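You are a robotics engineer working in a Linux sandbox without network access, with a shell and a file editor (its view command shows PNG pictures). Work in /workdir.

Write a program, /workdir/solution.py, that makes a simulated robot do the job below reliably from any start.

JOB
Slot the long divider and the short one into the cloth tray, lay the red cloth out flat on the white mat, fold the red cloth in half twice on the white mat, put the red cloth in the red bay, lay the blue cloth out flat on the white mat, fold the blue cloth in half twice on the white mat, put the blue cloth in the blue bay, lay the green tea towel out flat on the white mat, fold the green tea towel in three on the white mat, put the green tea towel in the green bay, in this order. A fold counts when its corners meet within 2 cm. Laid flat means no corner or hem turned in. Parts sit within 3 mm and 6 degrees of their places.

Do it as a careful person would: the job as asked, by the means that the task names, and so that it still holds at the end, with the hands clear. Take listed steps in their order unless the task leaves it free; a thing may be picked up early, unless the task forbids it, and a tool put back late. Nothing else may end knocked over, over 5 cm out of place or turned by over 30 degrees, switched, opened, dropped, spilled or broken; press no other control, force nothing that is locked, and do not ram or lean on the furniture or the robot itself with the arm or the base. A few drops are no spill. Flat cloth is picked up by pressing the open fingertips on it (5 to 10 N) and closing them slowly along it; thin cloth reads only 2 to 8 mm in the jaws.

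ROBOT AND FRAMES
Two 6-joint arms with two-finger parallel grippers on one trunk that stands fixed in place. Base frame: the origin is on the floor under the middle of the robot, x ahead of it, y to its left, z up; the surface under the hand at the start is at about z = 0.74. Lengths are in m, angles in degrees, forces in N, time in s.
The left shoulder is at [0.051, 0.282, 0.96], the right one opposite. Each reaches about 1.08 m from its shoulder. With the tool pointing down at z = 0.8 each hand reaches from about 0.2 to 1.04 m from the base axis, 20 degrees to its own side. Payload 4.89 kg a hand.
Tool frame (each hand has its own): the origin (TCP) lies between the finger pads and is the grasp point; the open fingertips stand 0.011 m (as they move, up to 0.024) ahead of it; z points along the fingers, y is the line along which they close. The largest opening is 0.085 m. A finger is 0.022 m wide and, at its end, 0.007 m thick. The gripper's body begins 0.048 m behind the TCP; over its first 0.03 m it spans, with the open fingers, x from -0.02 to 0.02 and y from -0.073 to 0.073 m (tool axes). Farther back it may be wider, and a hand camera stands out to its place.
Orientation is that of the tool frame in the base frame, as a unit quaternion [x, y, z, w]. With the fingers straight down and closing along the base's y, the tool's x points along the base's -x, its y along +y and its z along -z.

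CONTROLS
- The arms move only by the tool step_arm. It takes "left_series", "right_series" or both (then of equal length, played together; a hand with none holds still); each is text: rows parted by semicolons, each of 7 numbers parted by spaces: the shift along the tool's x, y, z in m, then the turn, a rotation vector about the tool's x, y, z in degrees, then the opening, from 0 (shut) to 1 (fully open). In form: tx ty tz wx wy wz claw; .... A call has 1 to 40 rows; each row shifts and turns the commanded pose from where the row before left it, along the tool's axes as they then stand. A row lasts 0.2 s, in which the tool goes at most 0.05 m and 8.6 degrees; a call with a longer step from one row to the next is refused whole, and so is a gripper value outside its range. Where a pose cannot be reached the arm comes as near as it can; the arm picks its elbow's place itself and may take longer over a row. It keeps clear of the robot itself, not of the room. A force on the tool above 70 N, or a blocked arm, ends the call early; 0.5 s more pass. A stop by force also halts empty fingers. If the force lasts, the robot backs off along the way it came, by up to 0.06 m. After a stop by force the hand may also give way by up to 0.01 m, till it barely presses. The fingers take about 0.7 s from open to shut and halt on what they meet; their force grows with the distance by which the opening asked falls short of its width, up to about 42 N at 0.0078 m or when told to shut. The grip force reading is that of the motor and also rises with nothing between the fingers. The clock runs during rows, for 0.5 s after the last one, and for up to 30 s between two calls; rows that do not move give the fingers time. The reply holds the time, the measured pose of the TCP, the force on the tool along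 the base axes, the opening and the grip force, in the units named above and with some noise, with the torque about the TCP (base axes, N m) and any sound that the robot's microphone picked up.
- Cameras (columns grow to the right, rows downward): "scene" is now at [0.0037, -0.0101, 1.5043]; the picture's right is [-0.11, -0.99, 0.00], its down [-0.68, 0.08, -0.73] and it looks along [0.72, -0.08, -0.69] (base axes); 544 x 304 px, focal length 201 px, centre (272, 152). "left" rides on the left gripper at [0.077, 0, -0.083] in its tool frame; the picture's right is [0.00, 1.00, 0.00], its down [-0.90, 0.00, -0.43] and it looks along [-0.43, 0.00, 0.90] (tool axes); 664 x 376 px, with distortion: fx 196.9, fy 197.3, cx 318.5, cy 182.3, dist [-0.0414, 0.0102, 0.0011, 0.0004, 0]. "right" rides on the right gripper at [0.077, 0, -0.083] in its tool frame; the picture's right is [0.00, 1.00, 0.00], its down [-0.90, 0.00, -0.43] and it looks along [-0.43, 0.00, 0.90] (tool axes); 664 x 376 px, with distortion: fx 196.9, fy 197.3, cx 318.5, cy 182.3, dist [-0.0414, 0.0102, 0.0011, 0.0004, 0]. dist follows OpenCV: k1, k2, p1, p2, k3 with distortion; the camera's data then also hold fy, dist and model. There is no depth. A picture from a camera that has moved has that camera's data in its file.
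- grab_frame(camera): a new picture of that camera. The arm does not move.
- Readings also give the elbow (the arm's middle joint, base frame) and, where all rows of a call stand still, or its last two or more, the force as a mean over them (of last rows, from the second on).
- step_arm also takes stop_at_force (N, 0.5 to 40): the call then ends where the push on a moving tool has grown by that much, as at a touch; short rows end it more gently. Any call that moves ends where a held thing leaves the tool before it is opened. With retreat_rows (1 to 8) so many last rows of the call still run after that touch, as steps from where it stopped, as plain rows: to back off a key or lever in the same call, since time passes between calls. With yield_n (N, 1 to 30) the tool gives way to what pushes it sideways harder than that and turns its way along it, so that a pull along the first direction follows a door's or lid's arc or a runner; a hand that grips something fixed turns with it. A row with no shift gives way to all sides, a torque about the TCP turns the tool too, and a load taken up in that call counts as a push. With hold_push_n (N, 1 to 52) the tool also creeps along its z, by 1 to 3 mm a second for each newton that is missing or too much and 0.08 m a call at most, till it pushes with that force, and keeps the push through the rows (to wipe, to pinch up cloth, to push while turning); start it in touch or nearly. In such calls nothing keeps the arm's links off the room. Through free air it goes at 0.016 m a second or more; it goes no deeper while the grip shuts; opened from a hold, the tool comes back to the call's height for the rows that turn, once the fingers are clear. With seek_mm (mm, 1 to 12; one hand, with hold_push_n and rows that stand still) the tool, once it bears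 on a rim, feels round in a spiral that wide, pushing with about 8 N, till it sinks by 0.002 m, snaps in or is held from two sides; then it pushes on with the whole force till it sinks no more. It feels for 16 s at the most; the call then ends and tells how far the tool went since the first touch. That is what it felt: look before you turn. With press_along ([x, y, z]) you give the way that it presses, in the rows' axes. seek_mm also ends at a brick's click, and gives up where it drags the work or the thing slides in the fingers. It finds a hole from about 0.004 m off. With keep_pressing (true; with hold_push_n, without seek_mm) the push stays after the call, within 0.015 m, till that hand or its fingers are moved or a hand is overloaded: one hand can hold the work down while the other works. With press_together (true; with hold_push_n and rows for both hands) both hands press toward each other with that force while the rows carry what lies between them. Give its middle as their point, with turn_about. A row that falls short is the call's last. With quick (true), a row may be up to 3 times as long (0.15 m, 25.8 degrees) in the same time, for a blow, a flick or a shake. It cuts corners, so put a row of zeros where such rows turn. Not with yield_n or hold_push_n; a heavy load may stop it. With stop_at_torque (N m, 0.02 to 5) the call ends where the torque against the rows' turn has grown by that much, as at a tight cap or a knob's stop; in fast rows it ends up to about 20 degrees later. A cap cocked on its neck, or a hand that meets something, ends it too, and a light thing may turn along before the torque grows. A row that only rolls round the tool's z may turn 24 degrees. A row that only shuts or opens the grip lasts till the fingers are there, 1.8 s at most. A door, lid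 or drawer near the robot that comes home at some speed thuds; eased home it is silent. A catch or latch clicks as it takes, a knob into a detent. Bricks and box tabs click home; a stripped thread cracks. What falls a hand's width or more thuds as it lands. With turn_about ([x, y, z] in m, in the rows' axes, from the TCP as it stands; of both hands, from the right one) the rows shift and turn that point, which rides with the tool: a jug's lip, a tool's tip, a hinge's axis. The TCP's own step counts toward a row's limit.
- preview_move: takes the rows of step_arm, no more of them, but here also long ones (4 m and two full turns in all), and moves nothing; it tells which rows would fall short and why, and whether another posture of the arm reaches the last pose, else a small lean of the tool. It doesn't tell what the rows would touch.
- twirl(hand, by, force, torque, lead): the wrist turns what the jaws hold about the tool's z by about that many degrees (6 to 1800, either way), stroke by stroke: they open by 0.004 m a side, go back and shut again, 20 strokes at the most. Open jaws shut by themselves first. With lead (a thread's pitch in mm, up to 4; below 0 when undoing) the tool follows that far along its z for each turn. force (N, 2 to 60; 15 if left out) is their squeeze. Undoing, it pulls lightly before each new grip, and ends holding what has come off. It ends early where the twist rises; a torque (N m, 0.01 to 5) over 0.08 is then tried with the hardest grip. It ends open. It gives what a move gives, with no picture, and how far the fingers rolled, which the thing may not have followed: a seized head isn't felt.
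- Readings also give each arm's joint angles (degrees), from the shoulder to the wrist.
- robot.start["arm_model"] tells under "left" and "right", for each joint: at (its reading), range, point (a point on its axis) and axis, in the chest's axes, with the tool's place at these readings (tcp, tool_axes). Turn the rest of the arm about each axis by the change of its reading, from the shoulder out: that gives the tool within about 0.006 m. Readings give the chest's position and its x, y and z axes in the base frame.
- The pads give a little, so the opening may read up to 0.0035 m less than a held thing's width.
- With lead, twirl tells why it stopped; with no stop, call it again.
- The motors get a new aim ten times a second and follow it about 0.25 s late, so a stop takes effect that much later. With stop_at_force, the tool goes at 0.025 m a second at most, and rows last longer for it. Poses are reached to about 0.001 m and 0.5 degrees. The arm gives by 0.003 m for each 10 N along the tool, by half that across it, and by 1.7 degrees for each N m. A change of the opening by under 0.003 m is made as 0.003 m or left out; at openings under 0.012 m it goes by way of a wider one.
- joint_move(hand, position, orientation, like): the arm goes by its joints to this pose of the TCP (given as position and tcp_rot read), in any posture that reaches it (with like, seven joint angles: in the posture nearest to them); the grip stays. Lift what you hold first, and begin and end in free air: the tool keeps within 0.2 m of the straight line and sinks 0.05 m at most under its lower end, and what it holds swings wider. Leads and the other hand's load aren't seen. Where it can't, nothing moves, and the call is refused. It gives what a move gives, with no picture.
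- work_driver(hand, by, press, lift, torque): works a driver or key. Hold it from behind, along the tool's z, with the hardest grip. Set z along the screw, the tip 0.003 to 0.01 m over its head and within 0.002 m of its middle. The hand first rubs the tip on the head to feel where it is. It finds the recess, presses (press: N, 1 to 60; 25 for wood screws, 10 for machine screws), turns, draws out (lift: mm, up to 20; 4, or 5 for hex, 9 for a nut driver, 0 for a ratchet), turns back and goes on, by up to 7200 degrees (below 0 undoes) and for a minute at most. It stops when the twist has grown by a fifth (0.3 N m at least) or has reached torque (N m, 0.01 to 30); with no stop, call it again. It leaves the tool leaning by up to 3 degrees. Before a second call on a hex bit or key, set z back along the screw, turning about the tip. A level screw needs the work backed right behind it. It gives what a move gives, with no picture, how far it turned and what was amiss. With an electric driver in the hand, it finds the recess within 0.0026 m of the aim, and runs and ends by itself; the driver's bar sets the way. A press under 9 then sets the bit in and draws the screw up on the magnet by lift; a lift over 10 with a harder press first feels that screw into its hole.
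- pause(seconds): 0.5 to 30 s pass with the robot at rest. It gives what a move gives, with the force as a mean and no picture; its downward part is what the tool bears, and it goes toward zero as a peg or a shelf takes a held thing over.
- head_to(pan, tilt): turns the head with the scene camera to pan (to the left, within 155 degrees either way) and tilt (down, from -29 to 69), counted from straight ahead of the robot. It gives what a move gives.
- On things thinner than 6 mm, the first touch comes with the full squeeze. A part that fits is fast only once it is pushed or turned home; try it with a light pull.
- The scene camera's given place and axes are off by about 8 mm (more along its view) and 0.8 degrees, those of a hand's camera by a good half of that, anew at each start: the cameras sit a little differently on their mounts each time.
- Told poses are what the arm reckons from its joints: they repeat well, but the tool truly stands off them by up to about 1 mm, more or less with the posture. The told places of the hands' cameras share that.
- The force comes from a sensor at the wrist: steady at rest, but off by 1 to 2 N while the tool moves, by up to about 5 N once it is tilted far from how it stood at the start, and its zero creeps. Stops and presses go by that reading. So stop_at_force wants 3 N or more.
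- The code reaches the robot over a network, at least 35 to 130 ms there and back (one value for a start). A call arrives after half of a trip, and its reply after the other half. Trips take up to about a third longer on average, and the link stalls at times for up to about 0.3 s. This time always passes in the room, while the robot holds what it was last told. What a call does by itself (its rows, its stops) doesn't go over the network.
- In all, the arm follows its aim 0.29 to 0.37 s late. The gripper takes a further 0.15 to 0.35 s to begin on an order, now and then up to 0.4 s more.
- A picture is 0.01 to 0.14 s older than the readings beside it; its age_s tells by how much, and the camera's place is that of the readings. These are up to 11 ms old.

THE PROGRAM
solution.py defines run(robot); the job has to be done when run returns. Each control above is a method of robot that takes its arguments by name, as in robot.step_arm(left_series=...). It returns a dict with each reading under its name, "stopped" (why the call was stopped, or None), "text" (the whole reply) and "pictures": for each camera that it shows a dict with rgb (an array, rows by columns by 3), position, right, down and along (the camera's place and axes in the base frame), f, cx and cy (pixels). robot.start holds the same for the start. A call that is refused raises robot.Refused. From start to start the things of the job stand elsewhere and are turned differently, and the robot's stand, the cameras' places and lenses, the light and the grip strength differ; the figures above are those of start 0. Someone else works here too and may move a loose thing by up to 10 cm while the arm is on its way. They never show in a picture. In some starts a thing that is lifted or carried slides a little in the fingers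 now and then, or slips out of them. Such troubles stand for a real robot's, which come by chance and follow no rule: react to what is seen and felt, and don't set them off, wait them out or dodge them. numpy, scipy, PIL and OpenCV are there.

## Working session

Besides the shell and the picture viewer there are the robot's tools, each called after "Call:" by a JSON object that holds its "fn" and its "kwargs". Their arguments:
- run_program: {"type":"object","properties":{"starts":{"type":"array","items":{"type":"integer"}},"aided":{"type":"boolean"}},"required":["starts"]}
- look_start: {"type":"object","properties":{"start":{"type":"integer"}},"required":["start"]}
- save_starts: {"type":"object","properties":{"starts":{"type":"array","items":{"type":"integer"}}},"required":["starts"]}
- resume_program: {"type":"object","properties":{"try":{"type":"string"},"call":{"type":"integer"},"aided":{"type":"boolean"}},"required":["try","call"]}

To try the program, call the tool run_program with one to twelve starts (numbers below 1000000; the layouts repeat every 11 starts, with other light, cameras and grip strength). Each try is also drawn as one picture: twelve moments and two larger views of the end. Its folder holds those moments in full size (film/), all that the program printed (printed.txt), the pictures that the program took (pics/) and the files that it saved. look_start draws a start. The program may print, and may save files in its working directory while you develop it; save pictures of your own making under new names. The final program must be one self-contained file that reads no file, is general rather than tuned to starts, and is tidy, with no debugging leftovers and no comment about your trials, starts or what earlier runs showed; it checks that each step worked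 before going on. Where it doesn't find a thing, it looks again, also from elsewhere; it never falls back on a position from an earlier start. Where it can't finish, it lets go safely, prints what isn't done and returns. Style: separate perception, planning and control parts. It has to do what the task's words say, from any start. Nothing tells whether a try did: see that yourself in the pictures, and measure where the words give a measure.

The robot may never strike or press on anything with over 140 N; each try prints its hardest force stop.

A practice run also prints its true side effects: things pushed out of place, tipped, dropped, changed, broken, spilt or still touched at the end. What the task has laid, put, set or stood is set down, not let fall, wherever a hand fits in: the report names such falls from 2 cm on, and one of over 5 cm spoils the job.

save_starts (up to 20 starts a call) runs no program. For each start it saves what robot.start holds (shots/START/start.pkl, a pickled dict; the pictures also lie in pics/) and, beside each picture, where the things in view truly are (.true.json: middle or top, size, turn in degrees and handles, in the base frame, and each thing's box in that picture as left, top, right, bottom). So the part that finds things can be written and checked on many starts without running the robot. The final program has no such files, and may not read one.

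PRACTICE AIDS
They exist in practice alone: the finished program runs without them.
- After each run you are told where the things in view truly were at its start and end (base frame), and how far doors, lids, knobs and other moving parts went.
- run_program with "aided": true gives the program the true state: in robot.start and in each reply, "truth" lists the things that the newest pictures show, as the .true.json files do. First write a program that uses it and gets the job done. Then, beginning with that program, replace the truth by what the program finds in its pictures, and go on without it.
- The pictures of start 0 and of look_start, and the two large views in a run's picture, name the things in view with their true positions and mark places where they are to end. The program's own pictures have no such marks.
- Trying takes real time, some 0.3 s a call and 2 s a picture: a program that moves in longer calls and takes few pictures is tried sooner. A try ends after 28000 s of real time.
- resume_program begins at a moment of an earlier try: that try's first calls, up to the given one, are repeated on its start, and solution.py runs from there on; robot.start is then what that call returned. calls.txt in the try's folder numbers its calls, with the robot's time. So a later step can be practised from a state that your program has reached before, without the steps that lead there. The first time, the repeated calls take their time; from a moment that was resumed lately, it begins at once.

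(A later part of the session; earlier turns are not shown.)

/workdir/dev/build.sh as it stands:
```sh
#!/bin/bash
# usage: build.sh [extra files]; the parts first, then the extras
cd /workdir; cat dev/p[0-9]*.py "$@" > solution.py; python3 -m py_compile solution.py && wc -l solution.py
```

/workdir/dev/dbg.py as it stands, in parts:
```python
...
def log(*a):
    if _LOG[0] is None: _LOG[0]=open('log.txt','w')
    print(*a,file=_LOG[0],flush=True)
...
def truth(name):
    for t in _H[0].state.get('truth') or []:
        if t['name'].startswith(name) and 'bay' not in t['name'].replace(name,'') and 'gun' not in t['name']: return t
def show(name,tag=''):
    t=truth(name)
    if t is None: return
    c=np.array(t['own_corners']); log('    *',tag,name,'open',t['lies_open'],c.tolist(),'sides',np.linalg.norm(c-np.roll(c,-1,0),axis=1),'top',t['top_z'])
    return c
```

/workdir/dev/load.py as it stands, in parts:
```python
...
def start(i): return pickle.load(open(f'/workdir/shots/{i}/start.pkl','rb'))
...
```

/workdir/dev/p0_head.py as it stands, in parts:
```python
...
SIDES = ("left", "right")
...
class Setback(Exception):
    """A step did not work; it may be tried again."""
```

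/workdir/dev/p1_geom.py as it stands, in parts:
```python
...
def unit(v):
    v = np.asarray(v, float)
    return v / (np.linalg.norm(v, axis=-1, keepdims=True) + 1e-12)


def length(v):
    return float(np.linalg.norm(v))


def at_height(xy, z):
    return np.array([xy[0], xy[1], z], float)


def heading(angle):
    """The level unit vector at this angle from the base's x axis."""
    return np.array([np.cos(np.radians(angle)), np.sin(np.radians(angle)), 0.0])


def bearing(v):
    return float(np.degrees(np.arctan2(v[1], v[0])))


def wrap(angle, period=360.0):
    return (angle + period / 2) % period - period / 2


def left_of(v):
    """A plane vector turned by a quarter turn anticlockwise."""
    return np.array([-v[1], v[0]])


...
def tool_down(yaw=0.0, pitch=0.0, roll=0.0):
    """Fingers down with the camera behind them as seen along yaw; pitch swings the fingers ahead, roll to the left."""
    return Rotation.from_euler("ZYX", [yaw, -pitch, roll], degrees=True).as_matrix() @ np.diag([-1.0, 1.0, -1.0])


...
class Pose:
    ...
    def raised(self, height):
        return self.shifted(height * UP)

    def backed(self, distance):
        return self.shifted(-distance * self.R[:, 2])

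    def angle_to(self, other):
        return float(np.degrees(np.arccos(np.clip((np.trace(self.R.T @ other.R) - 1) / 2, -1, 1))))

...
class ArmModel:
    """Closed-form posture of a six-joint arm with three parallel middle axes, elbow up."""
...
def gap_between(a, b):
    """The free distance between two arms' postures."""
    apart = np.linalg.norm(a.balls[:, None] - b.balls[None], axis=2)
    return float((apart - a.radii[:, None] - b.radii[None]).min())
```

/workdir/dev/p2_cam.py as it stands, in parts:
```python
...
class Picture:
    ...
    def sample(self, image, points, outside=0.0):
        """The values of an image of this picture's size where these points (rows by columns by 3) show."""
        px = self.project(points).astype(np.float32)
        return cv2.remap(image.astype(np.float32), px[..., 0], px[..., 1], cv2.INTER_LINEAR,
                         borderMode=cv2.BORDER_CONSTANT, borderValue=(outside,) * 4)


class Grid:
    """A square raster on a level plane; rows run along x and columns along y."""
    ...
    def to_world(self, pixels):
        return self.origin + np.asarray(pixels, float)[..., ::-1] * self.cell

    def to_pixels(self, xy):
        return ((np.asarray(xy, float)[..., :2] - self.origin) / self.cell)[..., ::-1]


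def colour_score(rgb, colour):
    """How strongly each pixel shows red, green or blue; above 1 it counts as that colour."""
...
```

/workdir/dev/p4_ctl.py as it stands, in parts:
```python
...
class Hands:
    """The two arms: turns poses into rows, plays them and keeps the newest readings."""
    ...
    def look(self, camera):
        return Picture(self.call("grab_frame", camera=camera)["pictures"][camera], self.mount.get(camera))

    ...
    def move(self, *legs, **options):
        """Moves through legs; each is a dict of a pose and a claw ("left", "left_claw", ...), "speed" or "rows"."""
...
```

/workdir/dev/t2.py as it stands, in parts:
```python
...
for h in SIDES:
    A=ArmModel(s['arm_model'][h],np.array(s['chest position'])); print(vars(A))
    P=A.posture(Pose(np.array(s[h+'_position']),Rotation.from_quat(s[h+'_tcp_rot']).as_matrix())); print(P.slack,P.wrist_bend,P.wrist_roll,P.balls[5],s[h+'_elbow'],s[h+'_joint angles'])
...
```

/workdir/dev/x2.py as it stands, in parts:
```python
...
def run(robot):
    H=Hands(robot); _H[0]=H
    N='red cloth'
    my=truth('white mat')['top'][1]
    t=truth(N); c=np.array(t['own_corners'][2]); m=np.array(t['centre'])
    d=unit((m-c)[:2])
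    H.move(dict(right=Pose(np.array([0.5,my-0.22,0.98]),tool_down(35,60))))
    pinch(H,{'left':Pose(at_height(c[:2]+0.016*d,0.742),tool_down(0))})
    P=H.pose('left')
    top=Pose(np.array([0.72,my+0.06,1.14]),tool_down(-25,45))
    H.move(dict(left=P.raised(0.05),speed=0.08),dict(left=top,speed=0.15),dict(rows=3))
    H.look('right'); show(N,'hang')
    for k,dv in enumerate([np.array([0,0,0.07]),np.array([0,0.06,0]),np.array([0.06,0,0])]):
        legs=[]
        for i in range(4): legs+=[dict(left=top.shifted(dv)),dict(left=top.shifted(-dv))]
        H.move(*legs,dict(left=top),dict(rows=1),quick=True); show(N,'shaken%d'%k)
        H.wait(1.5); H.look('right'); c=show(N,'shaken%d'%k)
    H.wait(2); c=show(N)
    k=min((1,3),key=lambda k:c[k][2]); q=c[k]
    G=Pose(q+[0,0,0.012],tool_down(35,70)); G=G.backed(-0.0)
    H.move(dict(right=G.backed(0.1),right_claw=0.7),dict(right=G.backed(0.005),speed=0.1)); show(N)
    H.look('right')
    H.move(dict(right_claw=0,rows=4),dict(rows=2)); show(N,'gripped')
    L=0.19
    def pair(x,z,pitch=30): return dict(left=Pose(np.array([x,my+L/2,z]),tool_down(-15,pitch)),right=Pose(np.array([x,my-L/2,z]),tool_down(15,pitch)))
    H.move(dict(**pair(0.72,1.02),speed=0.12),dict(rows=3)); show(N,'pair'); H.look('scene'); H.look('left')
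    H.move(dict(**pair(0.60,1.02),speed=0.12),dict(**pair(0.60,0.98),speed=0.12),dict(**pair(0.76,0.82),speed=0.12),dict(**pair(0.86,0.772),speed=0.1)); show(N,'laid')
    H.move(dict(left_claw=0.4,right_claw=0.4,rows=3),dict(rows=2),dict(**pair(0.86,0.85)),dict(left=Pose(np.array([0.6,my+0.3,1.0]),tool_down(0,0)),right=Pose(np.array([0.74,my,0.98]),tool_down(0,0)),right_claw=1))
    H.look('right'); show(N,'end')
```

View /workdir/v/a.png

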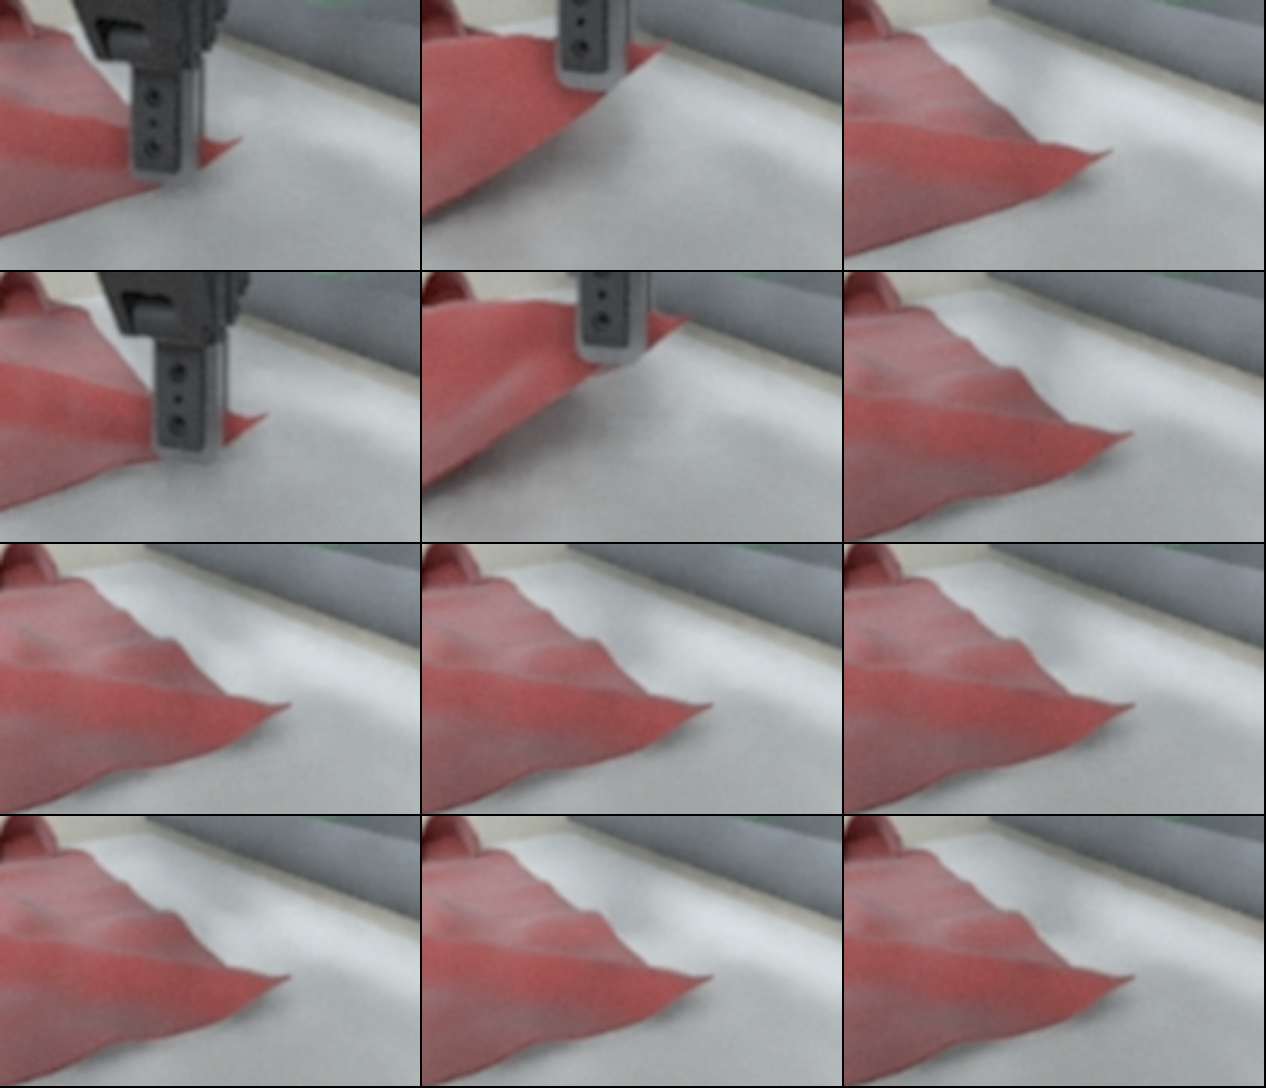

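```bash
cd /workdir; cat > dev/p2b_cloth.py <<'EOF'

# --- Cloth ---------------------------------------------------------------------------

FREE_ROWS = 195     # a hand's picture shows no part of its own open gripper above this row


def unhidden(picture):
    """Where a hand's picture is not covered by its own black gripper."""
    bright = cv2.GaussianBlur(picture.rgb.max(axis=2).astype(np.float32), (0, 0), 1.0)
    tinted = np.maximum.reduce([colour_score(picture.rgb, c) for c in ("red", "green", "blue")]) > 1
    hidden = (bright < 0.55 * np.percentile(bright, 92)) & ~tinted
    hidden[:FREE_ROWS] = False
    hidden = cv2.morphologyEx(hidden.astype(np.uint8), cv2.MORPH_OPEN, np.ones((5, 5), np.uint8))
    return cv2.dilate(hidden, np.ones((7, 7), np.uint8)) == 0


def colour_map(pictures, colour, grid, z):
    """The colour's score on a level plane: the least of the pictures that show a place, 0 where none does."""
    points = grid.points(z)
    scores = [np.where(p.sample(unhidden(p), points) > 0.99, p.sample(colour_score(p.rgb, colour), points), np.inf)
              for p in pictures]
    score = np.min(scores, axis=0)
    return np.where(np.isfinite(score), score, 0.0), np.isfinite(score)


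@dataclass
class Tip:
    """A convex point of a cloth's outline."""
    at: np.ndarray
    inward: np.ndarray
    angle: float
    bluntness: float
    index: int


class Outline:
    """The outline of a cloth seen from above, as points 1 mm apart that run anticlockwise."""

    def __init__(self, mask, grid, whole):
        self.mask, self.grid, self.whole = mask, grid, whole
        contour = max(cv2.findContours(mask.astype(np.uint8), cv2.RETR_EXTERNAL, cv2.CHAIN_APPROX_NONE)[0], key=len)
        points = ndimage.gaussian_filter1d(grid.to_world(contour[:, 0]), 1.5, axis=0, mode="wrap")
        if cv2.contourArea(points.astype(np.float32), oriented=True) < 0:
            points = points[::-1]
        points = np.vstack([points, points[:1]])
        run = np.r_[0, np.cumsum(np.linalg.norm(np.diff(points, axis=0), axis=1))]
        marks = np.arange(0, run[-1], 0.001)
        self.points = np.stack([np.interp(marks, run, points[:, k]) for k in (0, 1)], -1)
        self.area = float(mask.sum()) * grid.cell ** 2
        self.centre = grid.to_world(np.argwhere(mask).mean(axis=0)[::-1])

    def stretch(self, first, last):
        """The points from one index to another, going round."""
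        count = len(self.points)
        return self.points[np.arange(first, first + (last - first) % count + 1) % count]

    def covers(self, xy):
        px = np.clip(np.round(self.grid.to_pixels(xy)).astype(int), 0, self.grid.count - 1)
        return self.mask[px[..., 1], px[..., 0]]

    def tips(self, reach=18, widest=150):
        behind, ahead = (unit(np.roll(self.points, shift, axis=0) - self.points) for shift in (reach, -reach))
        angle = np.degrees(np.arctan2(ahead[:, 0] * behind[:, 1] - ahead[:, 1] * behind[:, 0],
                                      (ahead * behind).sum(axis=1))) % 360
        sharpest = (angle == ndimage.minimum_filter1d(angle, 31, mode="wrap")) & (angle < widest)
        return [self._tip(int(i)) for i in np.flatnonzero(sharpest)]

    def _tip(self, index):
        point = self.points[index]
        sides = []
        for part in (self.stretch(index - 30, index - 6), self.stretch(index + 6, index + 30)):
            middle = part.mean(axis=0)
            along = np.linalg.svd(part - middle, full_matrices=False)[2][0]
            sides.append((middle, along * np.sign(along @ (middle - point))))
        (a, u), (b, v) = sides
        angle = float(np.degrees(np.arccos(np.clip(u @ v, -1, 1))))
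        inward = unit(unit(a - point) + unit(b - point))
        near = self.stretch(index - 12, index + 12)
        point = near[np.argmin(near @ inward)]
        if abs(u @ left_of(v)) < 0.2:
            return Tip(point, inward, angle, 0.02, index)
        apex = a + u * ((b - a) @ left_of(v)) / (u @ left_of(v))
        return Tip(point, unit(u + v), angle, length(apex - point) * np.sin(np.radians(angle / 2)), index)


def find_outline(pictures, colour, near, z, shun=None):
    """The largest patch of this colour around a place, leaving out the places that shun tells; None if there is none."""
    grid = Grid(near, 0.3, 0.001)
    score, seen = colour_map(pictures, colour, grid, z)
    mask = score > 1
    if shun is not None:
        mask &= ~shun(grid.points(z))
    mask = cv2.morphologyEx(mask.astype(np.uint8), cv2.MORPH_CLOSE, np.ones((3, 3), np.uint8))
    labels, count = ndimage.label(ndimage.binary_fill_holes(mask))
    if count == 0:
        return None
    index = np.arange(1, count + 1)
    areas = ndimage.sum(mask, labels, index) * grid.cell ** 2
    away = np.linalg.norm(np.array(ndimage.center_of_mass(labels > 0, labels, index)) - grid.count / 2, axis=1) * grid.cell
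    best = int(np.argmax(areas * np.exp(-(away / 0.2) ** 2)))
    if areas[best] < 0.003:
        return None
    mask = labels == best + 1
    seen[[0, -1]] = seen[:, [0, -1]] = False
    rim = cv2.dilate(mask.astype(np.uint8), np.ones((5, 5), np.uint8)) > 0
    return Outline(mask, grid, whole=(rim & ~mask & ~seen).sum() < 25)

EOF
cat > dev/p3_plan.py <<'EOF'

# ======================================================================================
# Planning
# ======================================================================================

def tilted(yaw, tilt):
    """The tool turned by yaw about the vertical, then with its fingers swung by the level vector tilt (degrees)."""
    return Rotation.from_rotvec([tilt[1], -tilt[0], 0], degrees=True).as_matrix() @ tool_down(yaw)


def yaw_and_tilt(R):
    tilt = unit(R[:2, 2]) * np.degrees(np.arccos(np.clip(-R[2, 2], -1, 1)))
    return bearing(-(Rotation.from_rotvec([-tilt[1], tilt[0], 0], degrees=True).as_matrix() @ R)[:, 0]), tilt


class Reach:
    """Finds poses and ways that the arms can take without meeting each other or the side wall."""

    def __init__(self, arms):
        self.arms = arms
        self.wall_y = -np.inf

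    def outward(self, side, p):
        """The bearing of the arm's plane when its hand is over this place."""
        arm = self.arms[side]
        out = (np.asarray(p) - arm.base[:len(p)])[:2]
        return bearing(out) - np.degrees(np.arcsin(np.clip(arm.offset / length(out), -1, 1)))

    def wall_gap(self, posture):
        return float((posture.balls[5:, 1] - posture.radii[5:]).min() - self.wall_y)

    def fits(self, side, pose, slack=0.006):
        posture = self.arms[side].posture(pose)
        return (posture.slack >= slack and posture.wrist_bend >= 22 and abs(posture.wrist_roll) <= 169
                and self.wall_gap(posture) >= 0.004)

    def lean(self, side, pose, slack=0.012):
        """The pose leant by the least that lets the arm take it, or None."""
        yaw, tilt = yaw_and_tilt(pose.R)
        far = 72 * unit((pose.p - self.arms[side].base)[:2])
        for _ in range(50):
            pose = Pose(pose.p, tilted(yaw, tilt))
            if self.fits(side, pose, slack):
                return pose
            posture = self.arms[side].posture(pose)
            tilt = tilt + 2.0 * (unit(far - tilt) if posture.slack < slack or posture.wrist_bend < 22 else np.array([0, -1]))
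            if length(tilt) > 80:
                break
        return None

    def apart(self, poses):
        return gap_between(*(self.arms[s].posture(poses[s]) for s in SIDES))

    def blend(self, side, a, b, share):
        """A pose between two others that keeps the wrist inside its range of roll."""
        (yaw_a, tilt_a), (yaw_b, tilt_b) = yaw_and_tilt(a.R), yaw_and_tilt(b.R)
        out_a, out_b = self.outward(side, a.p), self.outward(side, b.p)
        yaw_a, yaw_b = out_a + wrap(yaw_a - out_a), out_b + wrap(yaw_b - out_b)
        return Pose(a.p + share * (b.p - a.p), tilted(yaw_a + share * (yaw_b - yaw_a), tilt_a + share * (tilt_b - tilt_a)))

    def way(self, start, goal, clearance=0.0):
        """Way points for the hands in goal from the poses in start, leant where they must be; None if there is no way."""
        count = 1
        for side in goal:
            samples = [self.blend(side, start[side], goal[side], k / 4) for k in range(5)]
            swing = sum(a.angle_to(b) for a, b in zip(samples, samples[1:]))
            count = max(count, int(np.ceil(max(swing / 24, length(goal[side].p - start[side].p) / 0.09))))
        clearance = min(clearance, self.apart(start) - 0.004, self.apart({**start, **goal}) - 0.004)
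        points = []
        for k in range(1, count):
            poses = {s: self.lean(s, self.blend(s, start[s], goal[s], k / count), 0.006) for s in goal}
            if None in poses.values() or self.apart({**start, **poses}) < clearance:
                return None
            points.append(poses)
        return points + [dict(goal)]

    def route(self, start, goal, clearance=0.015):
        """A way for both hands together, else for one after the other."""
        points = self.way(start, goal, clearance)
        for first, second in itertools.permutations(goal, 2):
            if points is None:
                half = {**start, first: goal[first]}
                if self.apart(half) >= clearance:
                    parts = self.way(start, {first: goal[first]}, clearance), self.way(half, {second: goal[second]}, clearance)
                    points = None if None in parts else parts[0] + parts[1]
        return points

EOF
cat > dev/x4.py <<'EOF'

TIP=0.0235
def tip_drop(R):
    """height of the TCP over the surface when the nearly shut fingertips touch"""
    return TIP*abs(R[2,2])+0.009*abs(R[2,0])+0.006*abs(R[2,1])
class Dev:
    def __init__(s,robot):
        s.H=Hands(robot); _H[0]=s.H
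        st=robot.start
        s.reach=Reach({h:ArmModel(st['arm_model'][h],np.array(st['chest position'])) for h in SIDES})
        s.mat=np.array(truth('white mat')['top']); s.z=0.742
        s.reach.wall_y=s.mat[1]-0.555
        s.work=np.array([0.74,float(np.clip(-0.05,s.mat[1]-0.06,s.mat[1]+0.06))])
    def now(s): return {h:s.H.pose(h) for h in SIDES}
    def legs(s,goal,start=None,speed=1.0,**extra):
        pts=s.reach.route(start or s.now(),goal)
        if pts is None: raise Setback('no way')
        return [dict(p,speed=speed,**extra) for p in pts]
    def go(s,goal,**k): return s.H.move(*s.legs(goal,**k))
    def shun(s,P): return P[...,1]<s.mat[1]-0.215
    def view(s,colour,at=None,tag=''):
        at=s.work if at is None else at
        goal={h:s.reach.lean(h,Pose(np.array([at[0]-0.0,at[1]+sg*0.135,0.99]),tool_down(0))) for h,sg in (('left',1),('right',-1))}
        goal={h:g for h,g in goal.items() if g is not None}
        s.go(goal,left_claw=1,right_claw=1)
        pics=[s.H.look(h) for h in SIDES]
        o=find_outline(pics,colour,at,s.z+0.003,s.shun)
        c=show(colour,tag)
        s.pics=pics
        return o
    def draw(s,o,colour,marks=()):
        g=Grid(o.centre,0.22,0.001); im=s.pics[1].sample(s.pics[1].rgb,g.points(s.z)); im=(255*(im/255)**0.75).astype(np.uint8)[...,::-1].copy()
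        P=lambda q:tuple(int(v) for v in g.to_pixels(q))
        cv2.polylines(im,[g.to_pixels(o.points).astype(np.int32)],True,(0,255,255),1)
        for t in o.tips(): cv2.line(im,P(t.at),P(t.at-0.015*t.inward),(255,0,255),1); cv2.putText(im,f'{t.angle:.0f}/{t.bluntness*1000:.0f}',P(t.at-0.02*t.inward),0,0.38,(120,0,120),1)
        t=truth(colour)
        if t:
            for q in t['own_corners']: cv2.circle(im,P(q),3,(0,255,0),-1)
            cv2.putText(im,f"{_N[0]} {colour} open {t['lies_open']} A={o.area*1e4:.0f}",(3,14),0,0.5,(0,0,0),1)
        for q in marks: cv2.circle(im,P(q),10,(255,128,0),2)
        cv2.imwrite(f'd{_N[0]:04d}.png',im)
    def pinch_options(s,side,xy,inward):
        out=[]
        for off in (0,15,-15,30,-30,45,-45,60,-60):
            for flip in (0,180):
                yaw=bearing(inward)+off+flip
                sg=np.sign(heading(yaw)[:2]@(xy-s.reach.arms[side].base[:2]))
                for pitch in (0,8,16,24,32,40):
                    R=tool_down(yaw,sg*pitch); P=Pose(at_height(xy,s.z+tip_drop(R)),R)
                    if s.reach.fits(side,P) and s.reach.fits(side,P.backed(0.05)):
                        roll=s.reach.arms[side].posture(P).wrist_roll
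                        out.append(((off/40)**2+(pitch/30)**2+(roll/200)**2,P,roll)); break
        return sorted(out,key=lambda t:t[0])
    def plan_pair(s,a,b):
        best=None
        for l,r in ((a,b),(b,a)):
            spin=wrap(90-bearing(l[0]-r[0]))
            if abs(spin)>115: continue
            opts={h:[o for o in s.pinch_options(h,*t) if abs(o[2]+spin)<150][:8] for h,t in (('left',l),('right',r))}
            for (cl,L,_),(cr,R,_) in itertools.product(opts['left'],opts['right']):
                cost=cl+cr+(spin/90)**2
                if (best is None or cost<best[0]) and s.reach.apart(dict(left=L,right=R))>0.012 and s.reach.apart(dict(left=L.backed(0.05),right=R.backed(0.05)))>0.012:
                    best=(cost,dict(left=L,right=R),spin)
        return best
    def pinch(s,spots,op=0.4):
        H=s.H
        above={h:s.reach.lean(h,P.backed(0.05).raised(0.04),0.004) for h,P in spots.items()}
        H.move(*s.legs(above,**{h+'_claw':op for h in spots}),{h:P.backed(0.05) for h,P in spots.items()},{**{h:P.raised(0.008) for h,P in spots.items()},'speed':0.15},{**{h:P.raised(-0.0008) for h,P in spots.items()},'rows':2},dict(rows=1))
        H.move({**{h:P.raised(0.0005) for h,P in spots.items()},**{h+'_claw':0 for h in spots},'rows':5},dict(rows=3))
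    def grip_point(s,t):
        return t.at+t.inward*float(np.interp(t.angle,[40,90,140],[0.03,0.022,0.018])),t.inward
    def quality(s,t):
        return float(np.interp(t.angle,[100,125,150],[1,0.35,0.1])*np.interp(t.bluntness,[0.003,0.012],[1,0.4]))
    def fetch(s,colour,size):
        H=s.H; t=truth(colour); o=s.view(colour,np.array(t['centre'][:2]),'heap')
        cands=[]
        for tp in o.tips():
            for h in SIDES:
                op=s.pinch_options(h,*s.grip_point(tp))
                if op: cands.append((s.quality(tp)*length(tp.at-o.centre)/(1+op[0][0]),h,op[0][1],tp))
        _,h,P,tp=max(cands,key=lambda c:c[0]); s.draw(o,colour,[P.p])
        other=SIDES[h=='left']; sg=1 if h=='left' else -1
        s.go({other:Pose(np.array([0.5,s.work[1]-sg*0.3 if h=='left' else 0.4,1.0]),tool_down(0))})
        s.pinch({h:P})
        diag=float(np.hypot(*size))
        yaw=yaw_and_tilt(P.R)[0]
        hang=s.reach.lean(h,Pose(np.array([0.70,s.work[1]-sg*0.12,s.z+diag+0.04]),tool_down(yaw)))
        end=s.reach.lean(h,Pose(np.array([0.74,s.work[1]+sg*0.12,s.z+0.035]),tool_down(yaw)))
        up=s.reach.lean(h,H.pose(h).raised(0.2)); n=s.now()
        H.move(*s.legs({h:up},speed=0.15),*s.legs({h:hang},{**n,h:up},speed=0.2),dict(rows=2)); show(colour,'hang')
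        H.move(*s.legs({h:end},speed=0.18),{h+'_claw':0.5},dict(rows=2),{h:end.backed(0.07)})
    def spread(s,colour,size,o,last):
        H=s.H
        tips=o.tips(); pairs=[]
        for a,b in itertools.combinations(tips,2):
            d=length(a.at-b.at)
            if d<0.11: continue
            n=left_of(unit(b.at-a.at)); h=(o.points-a.at)@n; over=min(h.max(),-h.min())
            hem=max(np.exp(-((d-L)/0.025)**2) for L in size)*np.exp(-(over/0.025)**2)
            sc=s.quality(a)*s.quality(b)*(d/0.3+2*hem)
            if last is not None:
                k=sum(min(length(t.at-q) for q in last)<0.045 for t in (a,b)); sc*=(1,0.7,0.2)[k]
            pairs.append((sc,a,b,h))
        for sc,a,b,h in sorted(pairs,key=lambda p:-p[0]):
            plan=s.plan_pair(s.grip_point(a),s.grip_point(b))
            if plan: break
        else: raise Setback('no pair')
        cost,spots,spin=plan; s.draw(o,colour,[P.p for P in spots.values()]); log('   pair',sc,cost,spin)
        s.pinch(spots)
        L,R=spots['left'].p,spots['right'].p; span=length((L-R)[:2]); mid=(L+R)[:2]/2
        body=np.sign((o.centre-mid)@-left_of(unit((L-R)[:2])))   # +1: the cloth lies beyond the hands
        yaws={h:yaw_and_tilt(P.R)[0] for h,P in spots.items()}
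        def pair(c,z,share=1.0,span=span):
            u=heading(90-spin*(1-share))[:2]
            g={h:s.reach.lean(h,Pose(at_height(c+sg*u*span/2,z),tool_down(yaws[h]+spin*share))) for h,sg in (('left',1),('right',-1))}
            if None in g.values(): raise Setback('pair out of reach')
            return g
        drop=max(size)+0.03; top=s.z+drop+0.03
        xs,xe=(0.88,0.635) if body>0 else (0.62,0.85)
        c0=np.array([np.clip(xs,0.62,0.74),s.work[1]])
        H.move(*[dict(pair(mid+(c0-mid)*k**2,s.z+0.025+(top-s.z-0.025)*k,k**2),speed=0.18) for k in np.linspace(0.125,1,8)],dict(rows=1)); show(colour,'lifted')
        far=float(np.hypot(*size))-0.04
        if far>span:
            r=H.move(dict(pair(c0,top,span=far),speed=0.02),stop_at_force=3)
            span=length((H.pose('left').p-H.pose('right').p))-(0.004 if r else 0)
        show(colour,'stretched'); log('   span',span)
        y=s.work[1]
        path=[pair(np.array([xs,y]),top,span=span)]+[pair(np.array([xs+(xe-xs)*k,y]),top-0.03+(s.z+0.034-top+0.03)*k,span=span) for k in np.linspace(0,1,6)]
        H.move(*[dict(p,speed=0.15) for p in path]); show(colour,'laid')
        H.move(dict(left_claw=0.5,right_claw=0.5),dict(rows=2),{h:P.backed(0.07) for h,P in path[-1].items()})
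        return [P.p[:2] for P in path[-1].values()]
def run(robot):
    D=Dev(robot); colour='red'; size=(0.22,0.22)
    k=int(round(robot.start['left_position'][0]*1e4))%3
    try:
        D.fetch(colour,size); last=None
        for i in range(4):
            o=D.view(colour,tag='view')
            if truth(colour)['lies_open']>0.93: break
            last=D.spread(colour,size,o,last)
        else: o=D.view(colour,tag='view')
        D.draw(o,colour)
    except Exception: log(traceback.format_exc())
    log('real',time.time()-_T0)
EOF
dev/build.sh dev/dbg.py dev/x4.py
```

```text
682 solution.py
```

Call:
{"fn": "run_program", "kwargs": {"starts": [0,1,2,3,5,6,8,9], "aided": true}}

```text
start 0: the program ran to its end; ended at 124 s after 47 calls; force stops 0; side effects: none; picture: runs/007_start0/film.png
truly, at the start (base frame, m): long divider middle [1.071, 0.129, 0.765], turned 50.0 degrees; short divider middle [0.936, 0.209, 0.771], turned -85.0 degrees; red cloth middle [0.74, 0.204, 0.755], its own corners [[0.727, 0.285, 0.741], [0.707, 0.188, 0.753], [0.7, 0.096, 0.743], [0.718, 0.15, 0.743]], 27% lying open; white mat top [0.74, -0.08, 0.742], turned -90.0 degrees; red bay top [0.692, -0.37, 0.744], turned -90.0 degrees; blue cloth middle [0.834, 0.211, 0.757], its own corners [[0.847, 0.188, 0.741], [0.799, 0.135, 0.75], [0.886, 0.243, 0.766], [0.883, 0.247, 0.741]], 18% lying open; blue bay top [0.692, -0.53, 0.744], turned -90.0 degrees; green tea towel middle [0.708, 0.374, 0.757], its own corners [[0.766, 0.448, 0.751], [0.744, 0.371, 0.741], [0.687, 0.29, 0.745], [0.659, 0.414, 0.741]], 21% lying open; green bay top [0.851, -0.45, 0.744], turned -90.0 degrees; divider stand middle [0.958, 0.21, 0.751], turned -85.0 degrees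; cloth tray middle [0.77, -0.45, 0.757], turned -90.0 degrees; red tape gun middle [0.764, 0.554, 0.769], turned 10.0 degrees
truly, at the end (base frame, m): long divider middle [1.071, 0.129, 0.765], turned 50.0 degrees; short divider middle [0.936, 0.209, 0.771], turned -85.0 degrees; red cloth middle [0.772, -0.044, 0.751], its own corners [[0.646, 0.048, 0.754], [0.693, -0.147, 0.749], [0.876, -0.167, 0.744], [0.875, 0.036, 0.743]], 59% lying open; white mat top [0.74, -0.08, 0.742], turned -90.0 degrees; red bay top [0.692, -0.37, 0.744], turned -90.0 degrees; blue cloth middle [0.834, 0.211, 0.757], its own corners [[0.847, 0.188, 0.741], [0.799, 0.135, 0.75], [0.885, 0.243, 0.765], [0.883, 0.248, 0.741]], 18% lying open; blue bay top [0.692, -0.53, 0.744], turned -90.0 degrees; green tea towel middle [0.708, 0.374, 0.757], its own corners [[0.766, 0.448, 0.751], [0.744, 0.371, 0.741], [0.687, 0.29, 0.745], [0.659, 0.414, 0.741]], 21% lying open; green bay top [0.851, -0.45, 0.744], turned -90.0 degrees; divider stand middle [0.958, 0.21, 0.751], turned -85.0 degrees; cloth tray middle [0.77, -0.45, 0.757], turned -90.0 degrees

start 1: the program ran to its end; ended at 121 s after 47 calls; force stops 0; side effects: none; picture: runs/007_start1/film.png
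truly, at the start (base frame, m): long divider middle [1.021, 0.113, 0.771], turned -82.0 degrees; short divider middle [0.978, 0.106, 0.771], turned -82.0 degrees; red cloth middle [0.719, 0.118, 0.759], its own corners [[0.671, 0.212, 0.747], [0.681, 0.101, 0.744], [0.679, 0.032, 0.743], [0.71, 0.114, 0.79]], 24% lying open; white mat top [0.74, -0.13, 0.742], turned -90.0 degrees; red bay top [0.692, -0.42, 0.744], turned -90.0 degrees; blue cloth middle [0.812, 0.142, 0.76], its own corners [[0.848, 0.126, 0.741], [0.782, 0.069, 0.741], [0.808, 0.177, 0.77], [0.82, 0.241, 0.741]], 23% lying open; blue bay top [0.692, -0.58, 0.744], turned -90.0 degrees; green tea towel middle [0.673, 0.311, 0.755], its own corners [[0.715, 0.423, 0.741], [0.723, 0.301, 0.741], [0.711, 0.246, 0.741], [0.576, 0.334, 0.741]], 32% lying open; green bay top [0.851, -0.5, 0.744], turned -90.0 degrees; red tape gun middle [0.764, 0.504, 0.769], turned 10.0 degrees; divider stand middle [0.999, 0.11, 0.751], turned -82.0 degrees
truly, at the end (base frame, m): long divider middle [1.021, 0.113, 0.771], turned -82.0 degrees; short divider middle [0.978, 0.106, 0.771], turned -82.0 degrees; red cloth middle [0.808, -0.068, 0.752], its own corners [[0.695, -0.09, 0.768], [0.874, -0.225, 0.755], [0.71, -0.063, 0.768], [0.833, 0.097, 0.767]], 48% lying open; white mat top [0.74, -0.13, 0.742], turned -90.0 degrees; red bay top [0.692, -0.42, 0.744], turned -90.0 degrees; blue cloth middle [0.816, 0.142, 0.756], its own corners [[0.849, 0.126, 0.741], [0.786, 0.07, 0.741], [0.839, 0.179, 0.769], [0.818, 0.242, 0.741]], 25% lying open; blue bay top [0.692, -0.58, 0.744], turned -90.0 degrees; green tea towel middle [0.706, -0.037, 0.753], its own corners [[0.792, 0.02, 0.743], [0.63, -0.034,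 0.743], [0.676, -0.132, 0.744], [0.712, -0.03, 0.745]], 25% lying open; green bay top [0.851, -0.5, 0.744], turned -90.0 degrees; divider stand middle [0.999, 0.11, 0.751], turned -82.0 degrees; cloth tray middle [0.77, -0.5, 0.757], turned -90.0 degrees

start 2: the program ran to its end; ended at 72 s after 29 calls; force stops 0; side effects: none; picture: runs/007_start2/film.png
truly, at the start (base frame, m): long divider middle [1.031, 0.042, 0.771], turned -63.0 degrees; short divider middle [0.992, 0.022, 0.771], turned -63.0 degrees; red cloth middle [0.696, 0.089, 0.758], its own corners [[0.679, 0.156, 0.741], [0.662, 0.058, 0.741], [0.71, -0.012, 0.743], [0.782, 0.037, 0.743]], 29% lying open; white mat top [0.74, -0.18, 0.742], turned -90.0 degrees; red bay top [0.692, -0.47, 0.744], turned -90.0 degrees; blue cloth middle [0.811, 0.104, 0.759], its own corners [[0.837, 0.093, 0.741], [0.747, 0.033, 0.741], [0.911, 0.165, 0.741], [0.812, 0.191, 0.741]], 33% lying open; blue bay top [0.692, -0.63, 0.744], turned -90.0 degrees; green tea towel middle [0.708, 0.274, 0.757], its own corners [[0.766, 0.348, 0.751], [0.744, 0.271, 0.741], [0.687, 0.19, 0.745], [0.659, 0.314, 0.741]], 21% lying open; green bay top [0.851, -0.55, 0.744], turned -90.0 degrees; red tape gun middle [0.764, 0.454, 0.769], turned 10.0 degrees; divider stand middle [1.011, 0.032, 0.751], turned -63.0 degrees; cloth tray middle [0.77, -0.55, 0.757], turned -90.0 degrees
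truly, at the end (base frame, m): long divider middle [1.031, 0.042, 0.771], turned -63.0 degrees; short divider middle [0.992, 0.022, 0.771], turned -63.0 degrees; red cloth middle [0.732, -0.238, 0.752], its own corners [[0.635, -0.25, 0.759], [0.722, -0.222, 0.749], [0.884, -0.262, 0.757], [0.693, -0.189, 0.748]], 34% lying open; white mat top [0.74, -0.18, 0.742], turned -90.0 degrees; red bay top [0.692, -0.47, 0.744], turned -90.0 degrees; blue cloth middle [0.811, 0.104, 0.759], its own corners [[0.837, 0.093, 0.741], [0.746, 0.034, 0.741], [0.911, 0.165, 0.741], [0.812, 0.191, 0.741]], 33% lying open; blue bay top [0.692, -0.63, 0.744], turned -90.0 degrees; green tea towel middle [0.708, 0.274, 0.757], its own corners [[0.766, 0.348, 0.751], [0.744, 0.271, 0.741], [0.687, 0.19, 0.745], [0.659, 0.314, 0.741]], 21% lying open; green bay top [0.851, -0.55, 0.744], turned -90.0 degrees; divider stand middle [1.011, 0.032, 0.751], turned -63.0 degrees; cloth tray middle [0.77, -0.55, 0.757], turned -90.0 degrees
truly, parts that move: brown carton right bottom flap turns from 90 (shut) to 0 (open) degrees: -0 at the start, -0 to -0 on the way, -0 at the end; brown carton back bottom flap turns from 90 (shut) to 0 (open) degrees: 0 at the start, 0 to 0 on the way, 0 at the end; brown carton right wall turns from 90 (shut) to 0 (open) degrees: 2 at the start, 2 to 2 on the way, 2 at the end; brown carton back wall turns from 90 (shut) to 0 (open) degrees: 178 at the start, 178 to 178 on the way, 178 at the end

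start 3: the program ran to its end; ended at 128 s after 48 calls; force stops 0; side effects: none; picture: runs/007_start3/film.png
truly, at the start (base frame, m): long divider middle [1.009, 0.194, 0.771], turned -65.0 degrees; short divider middle [0.969, 0.175, 0.771], turned -65.0 degrees; red cloth middle [0.712, 0.169, 0.758], its own corners [[0.68, 0.255, 0.741], [0.686, 0.144, 0.749], [0.688, 0.086, 0.743], [0.794, 0.113, 0.741]], 29% lying open; white mat top [0.74, -0.08, 0.742], turned -90.0 degrees; red bay top [0.692, -0.37, 0.744], turned -90.0 degrees; blue cloth middle [0.818, 0.21, 0.755], its own corners [[0.849, 0.194, 0.741], [0.799, 0.12, 0.764], [0.832, 0.149, 0.747], [0.861, 0.31, 0.741]], 31% lying open; blue bay top [0.692, -0.53, 0.744], turned -90.0 degrees; green tea towel middle [0.708, 0.374, 0.757], its own corners [[0.766, 0.448, 0.751], [0.744, 0.371, 0.741], [0.687, 0.29, 0.745], [0.659, 0.414, 0.741]], 21% lying open; red tape gun middle [0.764, 0.554, 0.769], turned 10.0 degrees
truly, at the end (base frame, m): long divider middle [1.009, 0.194, 0.771], turned -65.0 degrees; short divider middle [0.969, 0.175, 0.771], turned -65.0 degrees; red cloth middle [0.717, -0.047, 0.749], its own corners [[0.627, -0.163, 0.743], [0.747, -0.14, 0.743], [0.848, 0.067, 0.755], [0.606, 0.059, 0.747]], 68% lying open; white mat top [0.74, -0.08, 0.742], turned -90.0 degrees; red bay top [0.692, -0.37, 0.744], turned -90.0 degrees; blue cloth middle [0.818, 0.21, 0.755], its own corners [[0.849, 0.194, 0.741], [0.799, 0.12, 0.764], [0.832, 0.149, 0.747], [0.861, 0.31, 0.741]], 31% lying open; blue bay top [0.692, -0.53, 0.744], turned -90.0 degrees; green tea towel middle [0.708, 0.374, 0.757], its own corners [[0.766, 0.448, 0.751], [0.744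, 0.371, 0.741], [0.687, 0.29, 0.745], [0.659, 0.414, 0.741]], 21% lying open; green bay top [0.851, -0.45, 0.744], turned -90.0 degrees; cloth tray middle [0.77, -0.45, 0.757], turned -90.0 degrees; divider stand middle [0.989, 0.185, 0.751], turned -65.0 degrees

start 5: the program ran to its end; ended at 124 s after 47 calls; force stops 0; side effects: none; picture: runs/007_start5/film.png
truly, at the start (base frame, m): long divider middle [0.984, 0.158, 0.771], turned -92.0 degrees; short divider middle [0.94, 0.16, 0.771], turned -92.0 degrees; red cloth middle [0.719, 0.172, 0.759], its own corners [[0.639, 0.229, 0.741], [0.685, 0.151, 0.741], [0.685, 0.099, 0.743], [0.734, 0.131, 0.786]], 20% lying open; white mat top [0.74, -0.08, 0.742], turned -90.0 degrees; red bay top [0.692, -0.37, 0.744], turned -90.0 degrees; blue cloth middle [0.825, 0.197, 0.759], its own corners [[0.859, 0.17, 0.741], [0.796, 0.126, 0.741], [0.876, 0.153, 0.771], [0.856, 0.305, 0.741]], 31% lying open; blue bay top [0.692, -0.53, 0.744], turned -90.0 degrees; green tea towel middle [0.745, 0.355, 0.757], its own corners [[0.807, 0.461, 0.741], [0.788, 0.353, 0.741], [0.783, 0.287, 0.743], [0.66, 0.357, 0.741]], 28% lying open; green bay top [0.851, -0.45, 0.744], turned -90.0 degrees; red tape gun middle [0.764, 0.554, 0.769], turned 10.0 degrees; cloth tray middle [0.77, -0.45, 0.757], turned -90.0 degrees; divider stand middle [0.962, 0.159, 0.751], turned -92.0 degrees
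truly, at the end (base frame, m): long divider middle [0.984, 0.158, 0.771], turned -92.0 degrees; short divider middle [0.94, 0.16, 0.771], turned -92.0 degrees; red cloth middle [0.837, -0.057, 0.748], its own corners [[0.878, 0.119, 0.742], [0.758, -0.07, 0.761], [0.8, -0.203, 0.749], [0.738, -0.075, 0.751]], 41% lying open; white mat top [0.74, -0.08, 0.742], turned -90.0 degrees; red bay top [0.692, -0.37, 0.744], turned -90.0 degrees; blue cloth middle [0.825, 0.197, 0.759], its own corners [[0.858, 0.17, 0.741], [0.796, 0.125, 0.741], [0.876, 0.153, 0.771], [0.856, 0.305, 0.741]], 31% lying open; blue bay top [0.692, -0.53, 0.744], turned -90.0 degrees; green tea towel middle [0.745, 0.355, 0.757], its own corners [[0.807, 0.461, 0.741], [0.788, 0.353, 0.741], [0.783, 0.287, 0.743], [0.66, 0.357, 0.741]], 28% lying open; green bay top [0.851, -0.45, 0.744], turned -90.0 degrees; divider stand middle [0.962, 0.159, 0.751], turned -92.0 degrees; cloth tray middle [0.77, -0.45, 0.757], turned -90.0 degrees

start 6: the program ran to its end; ended at 106 s after 39 calls; force stops 0; side effects: none; picture: runs/007_start6/film.png
truly, at the start (base frame, m): long divider middle [1.056, -0.154, 0.765], turned 84.0 degrees; short divider middle [0.937, 0.006, 0.771], turned -97.0 degrees; red cloth middle [0.71, -0.022, 0.757], its own corners [[0.688, 0.043, 0.741], [0.663, -0.018, 0.741], [0.669, -0.131, 0.743], [0.793, -0.049, 0.747]], 33% lying open; white mat top [0.74, -0.28, 0.742], turned -90.0 degrees; red bay top [0.692, -0.57, 0.744], turned -90.0 degrees; blue cloth middle [0.834, 0.011, 0.757], its own corners [[0.847, -0.012, 0.741], [0.799, -0.065, 0.75], [0.886, 0.043, 0.766], [0.883, 0.047, 0.741]], 18% lying open; blue bay top [0.692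, -0.73, 0.744], turned -90.0 degrees; green tea towel middle [0.674, 0.149, 0.757], its own corners [[0.725, 0.248, 0.741], [0.712, 0.147, 0.741], [0.717, 0.071, 0.746], [0.559, 0.171, 0.739]], 30% lying open; green bay top [0.851, -0.65, 0.744], turned -90.0 degrees; cloth tray middle [0.77, -0.65, 0.757], turned -90.0 degrees; red tape gun middle [0.764, 0.354, 0.769], turned 10.0 degrees; divider stand middle [0.959, 0.004, 0.751], turned -97.0 degrees
truly, at the end (base frame, m): long divider middle [1.056, -0.154, 0.765], turned 84.0 degrees; short divider middle [0.937, 0.006, 0.771], turned -97.0 degrees; red cloth middle [0.724, -0.209, 0.754], its own corners [[0.811, -0.14, 0.764], [0.607, -0.107, 0.747], [0.6, -0.32, 0.753], [0.841, -0.315, 0.743]], 79% lying open; white mat top [0.74, -0.28, 0.742], turned -90.0 degrees; red bay top [0.692, -0.57, 0.744], turned -90.0 degrees; blue cloth middle [0.834, 0.011, 0.757], its own corners [[0.847, -0.012, 0.741], [0.787, -0.06, 0.751], [0.916, 0.008, 0.774], [0.883, 0.047, 0.741]], 19% lying open; blue bay top [0.692, -0.73, 0.744], turned -90.0 degrees; green tea towel middle [0.748, -0.133, 0.754], its own corners [[0.751, -0.136, 0.743], [0.684, -0.235, 0.749], [0.777, -0.154, 0.761], [0.828, -0.113, 0.745]], 22% lying open; green bay top [0.851, -0.65, 0.744], turned -90.0 degrees; divider stand middle [0.959, 0.004, 0.751], turned -97.0 degrees; cloth tray middle [0.77, -0.65, 0.757], turned -90.0 degrees

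start 8: the program ran to its end; ended at 119 s after 47 calls; force stops 0; side effects: none; picture: runs/007_start8/film.png
truly, at the start (base frame, m): long divider middle [1.109, 0.263, 0.765], turned -86.0 degrees; short divider middle [0.933, 0.28, 0.771], turned -90.0 degrees; red cloth middle [0.724, 0.215, 0.757], its own corners [[0.718, 0.293, 0.741], [0.666, 0.246, 0.746], [0.695, 0.102, 0.743], [0.747, 0.192, 0.786]], 32% lying open; white mat top [0.74, -0.03, 0.742], turned -90.0 degrees; red bay top [0.692, -0.32, 0.744], turned -90.0 degrees; blue cloth middle [0.834, 0.261, 0.757], its own corners [[0.847, 0.238, 0.741], [0.799, 0.185, 0.75], [0.886, 0.293, 0.766], [0.883, 0.297, 0.741]], 18% lying open; blue bay top [0.692, -0.48, 0.744], turned -90.0 degrees; green tea towel middle [0.651, 0.398, 0.754], its own corners [[0.726, 0.495, 0.741], [0.696, 0.396, 0.741], [0.686, 0.339, 0.741], [0.591, 0.402, 0.741]], 31% lying open; green bay top [0.851, -0.4, 0.744], turned -90.0 degrees
truly, at the end (base frame, m): long divider middle [1.109, 0.263, 0.765], turned -86.0 degrees; short divider middle [0.933, 0.28, 0.771], turned -90.0 degrees; red cloth middle [0.761, 0.067, 0.749], its own corners [[0.923, 0.023, 0.744], [0.769, 0.12, 0.744], [0.623, 0.108, 0.75], [0.768, 0.038, 0.744]], 41% lying open; white mat top [0.74, -0.03, 0.742], turned -90.0 degrees; red bay top [0.692, -0.32, 0.744], turned -90.0 degrees; blue cloth middle [0.834, 0.261, 0.757], its own corners [[0.847, 0.238, 0.741], [0.799, 0.185, 0.75], [0.885, 0.293, 0.765], [0.883, 0.297, 0.741]], 18% lying open; blue bay top [0.692, -0.48, 0.744], turned -90.0 degrees; green tea towel middle [0.651, 0.398, 0.754], its own corners [[0.726, 0.495, 0.741], [0.696, 0.396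, 0.741], [0.686, 0.339, 0.741], [0.591, 0.402, 0.741]], 31% lying open; green bay top [0.851, -0.4, 0.744], turned -90.0 degrees; cloth tray middle [0.77, -0.4, 0.757], turned -90.0 degrees; divider stand middle [0.955, 0.28, 0.751], turned -90.0 degrees

start 9: the program ran to its end; ended at 11 s after 6 calls; force stops 0; side effects: red cloth is still touched; picture: runs/007_start9/film.png
truly, at the start (base frame, m): long divider middle [0.978, -0.108, 0.771], turned -81.0 degrees; short divider middle [0.935, -0.114, 0.771], turned -81.0 degrees; red cloth middle [0.714, -0.136, 0.758], its own corners [[0.706, -0.046, 0.741], [0.668, -0.136, 0.743], [0.642, -0.228, 0.745], [0.762, -0.203, 0.755]], 32% lying open; white mat top [0.74, -0.38, 0.742], turned -90.0 degrees; red bay top [0.692, -0.67, 0.744], turned -90.0 degrees; blue cloth middle [0.808, -0.114, 0.756], its own corners [[0.84, -0.118, 0.742], [0.772, -0.189, 0.741], [0.868, -0.154, 0.746], [0.822, 0.001, 0.741]], 29% lying open; blue bay top [0.692, -0.83, 0.744], turned -90.0 degrees; green tea towel middle [0.708, 0.074, 0.757], its own corners [[0.766, 0.148, 0.751], [0.744, 0.071, 0.741], [0.687, -0.01, 0.745], [0.659, 0.114, 0.741]], 21% lying open; green bay top [0.851, -0.75, 0.744], turned -90.0 degrees; red tape gun middle [0.764, 0.254, 0.769], turned 10.0 degrees
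truly, at the end (base frame, m): long divider middle [0.978, -0.108, 0.771], turned -81.0 degrees; short divider middle [0.935, -0.114, 0.771], turned -81.0 degrees; red cloth middle [0.712, -0.132, 0.752], its own corners [[0.689, -0.059, 0.741], [0.663, -0.124, 0.743], [0.637, -0.226, 0.743], [0.754, -0.206, 0.764]], 32% lying open; white mat top [0.74, -0.38, 0.742], turned -90.0 degrees; red bay top [0.692, -0.67, 0.744], turned -90.0 degrees; blue cloth middle [0.808, -0.114, 0.756], its own corners [[0.84, -0.118, 0.742], [0.772, -0.189, 0.741], [0.868, -0.154, 0.746], [0.822, 0.001, 0.741]], 29% lying open; blue bay top [0.692, -0.83, 0.744], turned -90.0 degrees; green tea towel middle [0.708, 0.074, 0.757], its own corners [[0.766, 0.148, 0.751], [0.744, 0.071, 0.741], [0.687, -0.01, 0.745], [0.659, 0.114, 0.741]], 21% lying open; green bay top [0.851, -0.75, 0.744], turned -90.0 degrees; divider stand middle [0.957, -0.111, 0.751], turned -81.0 degrees; red tape gun middle [0.764, 0.254, 0.769], turned 10.0 degrees; cloth tray middle [0.77, -0.75, 0.757], turned -90.0 degrees
```

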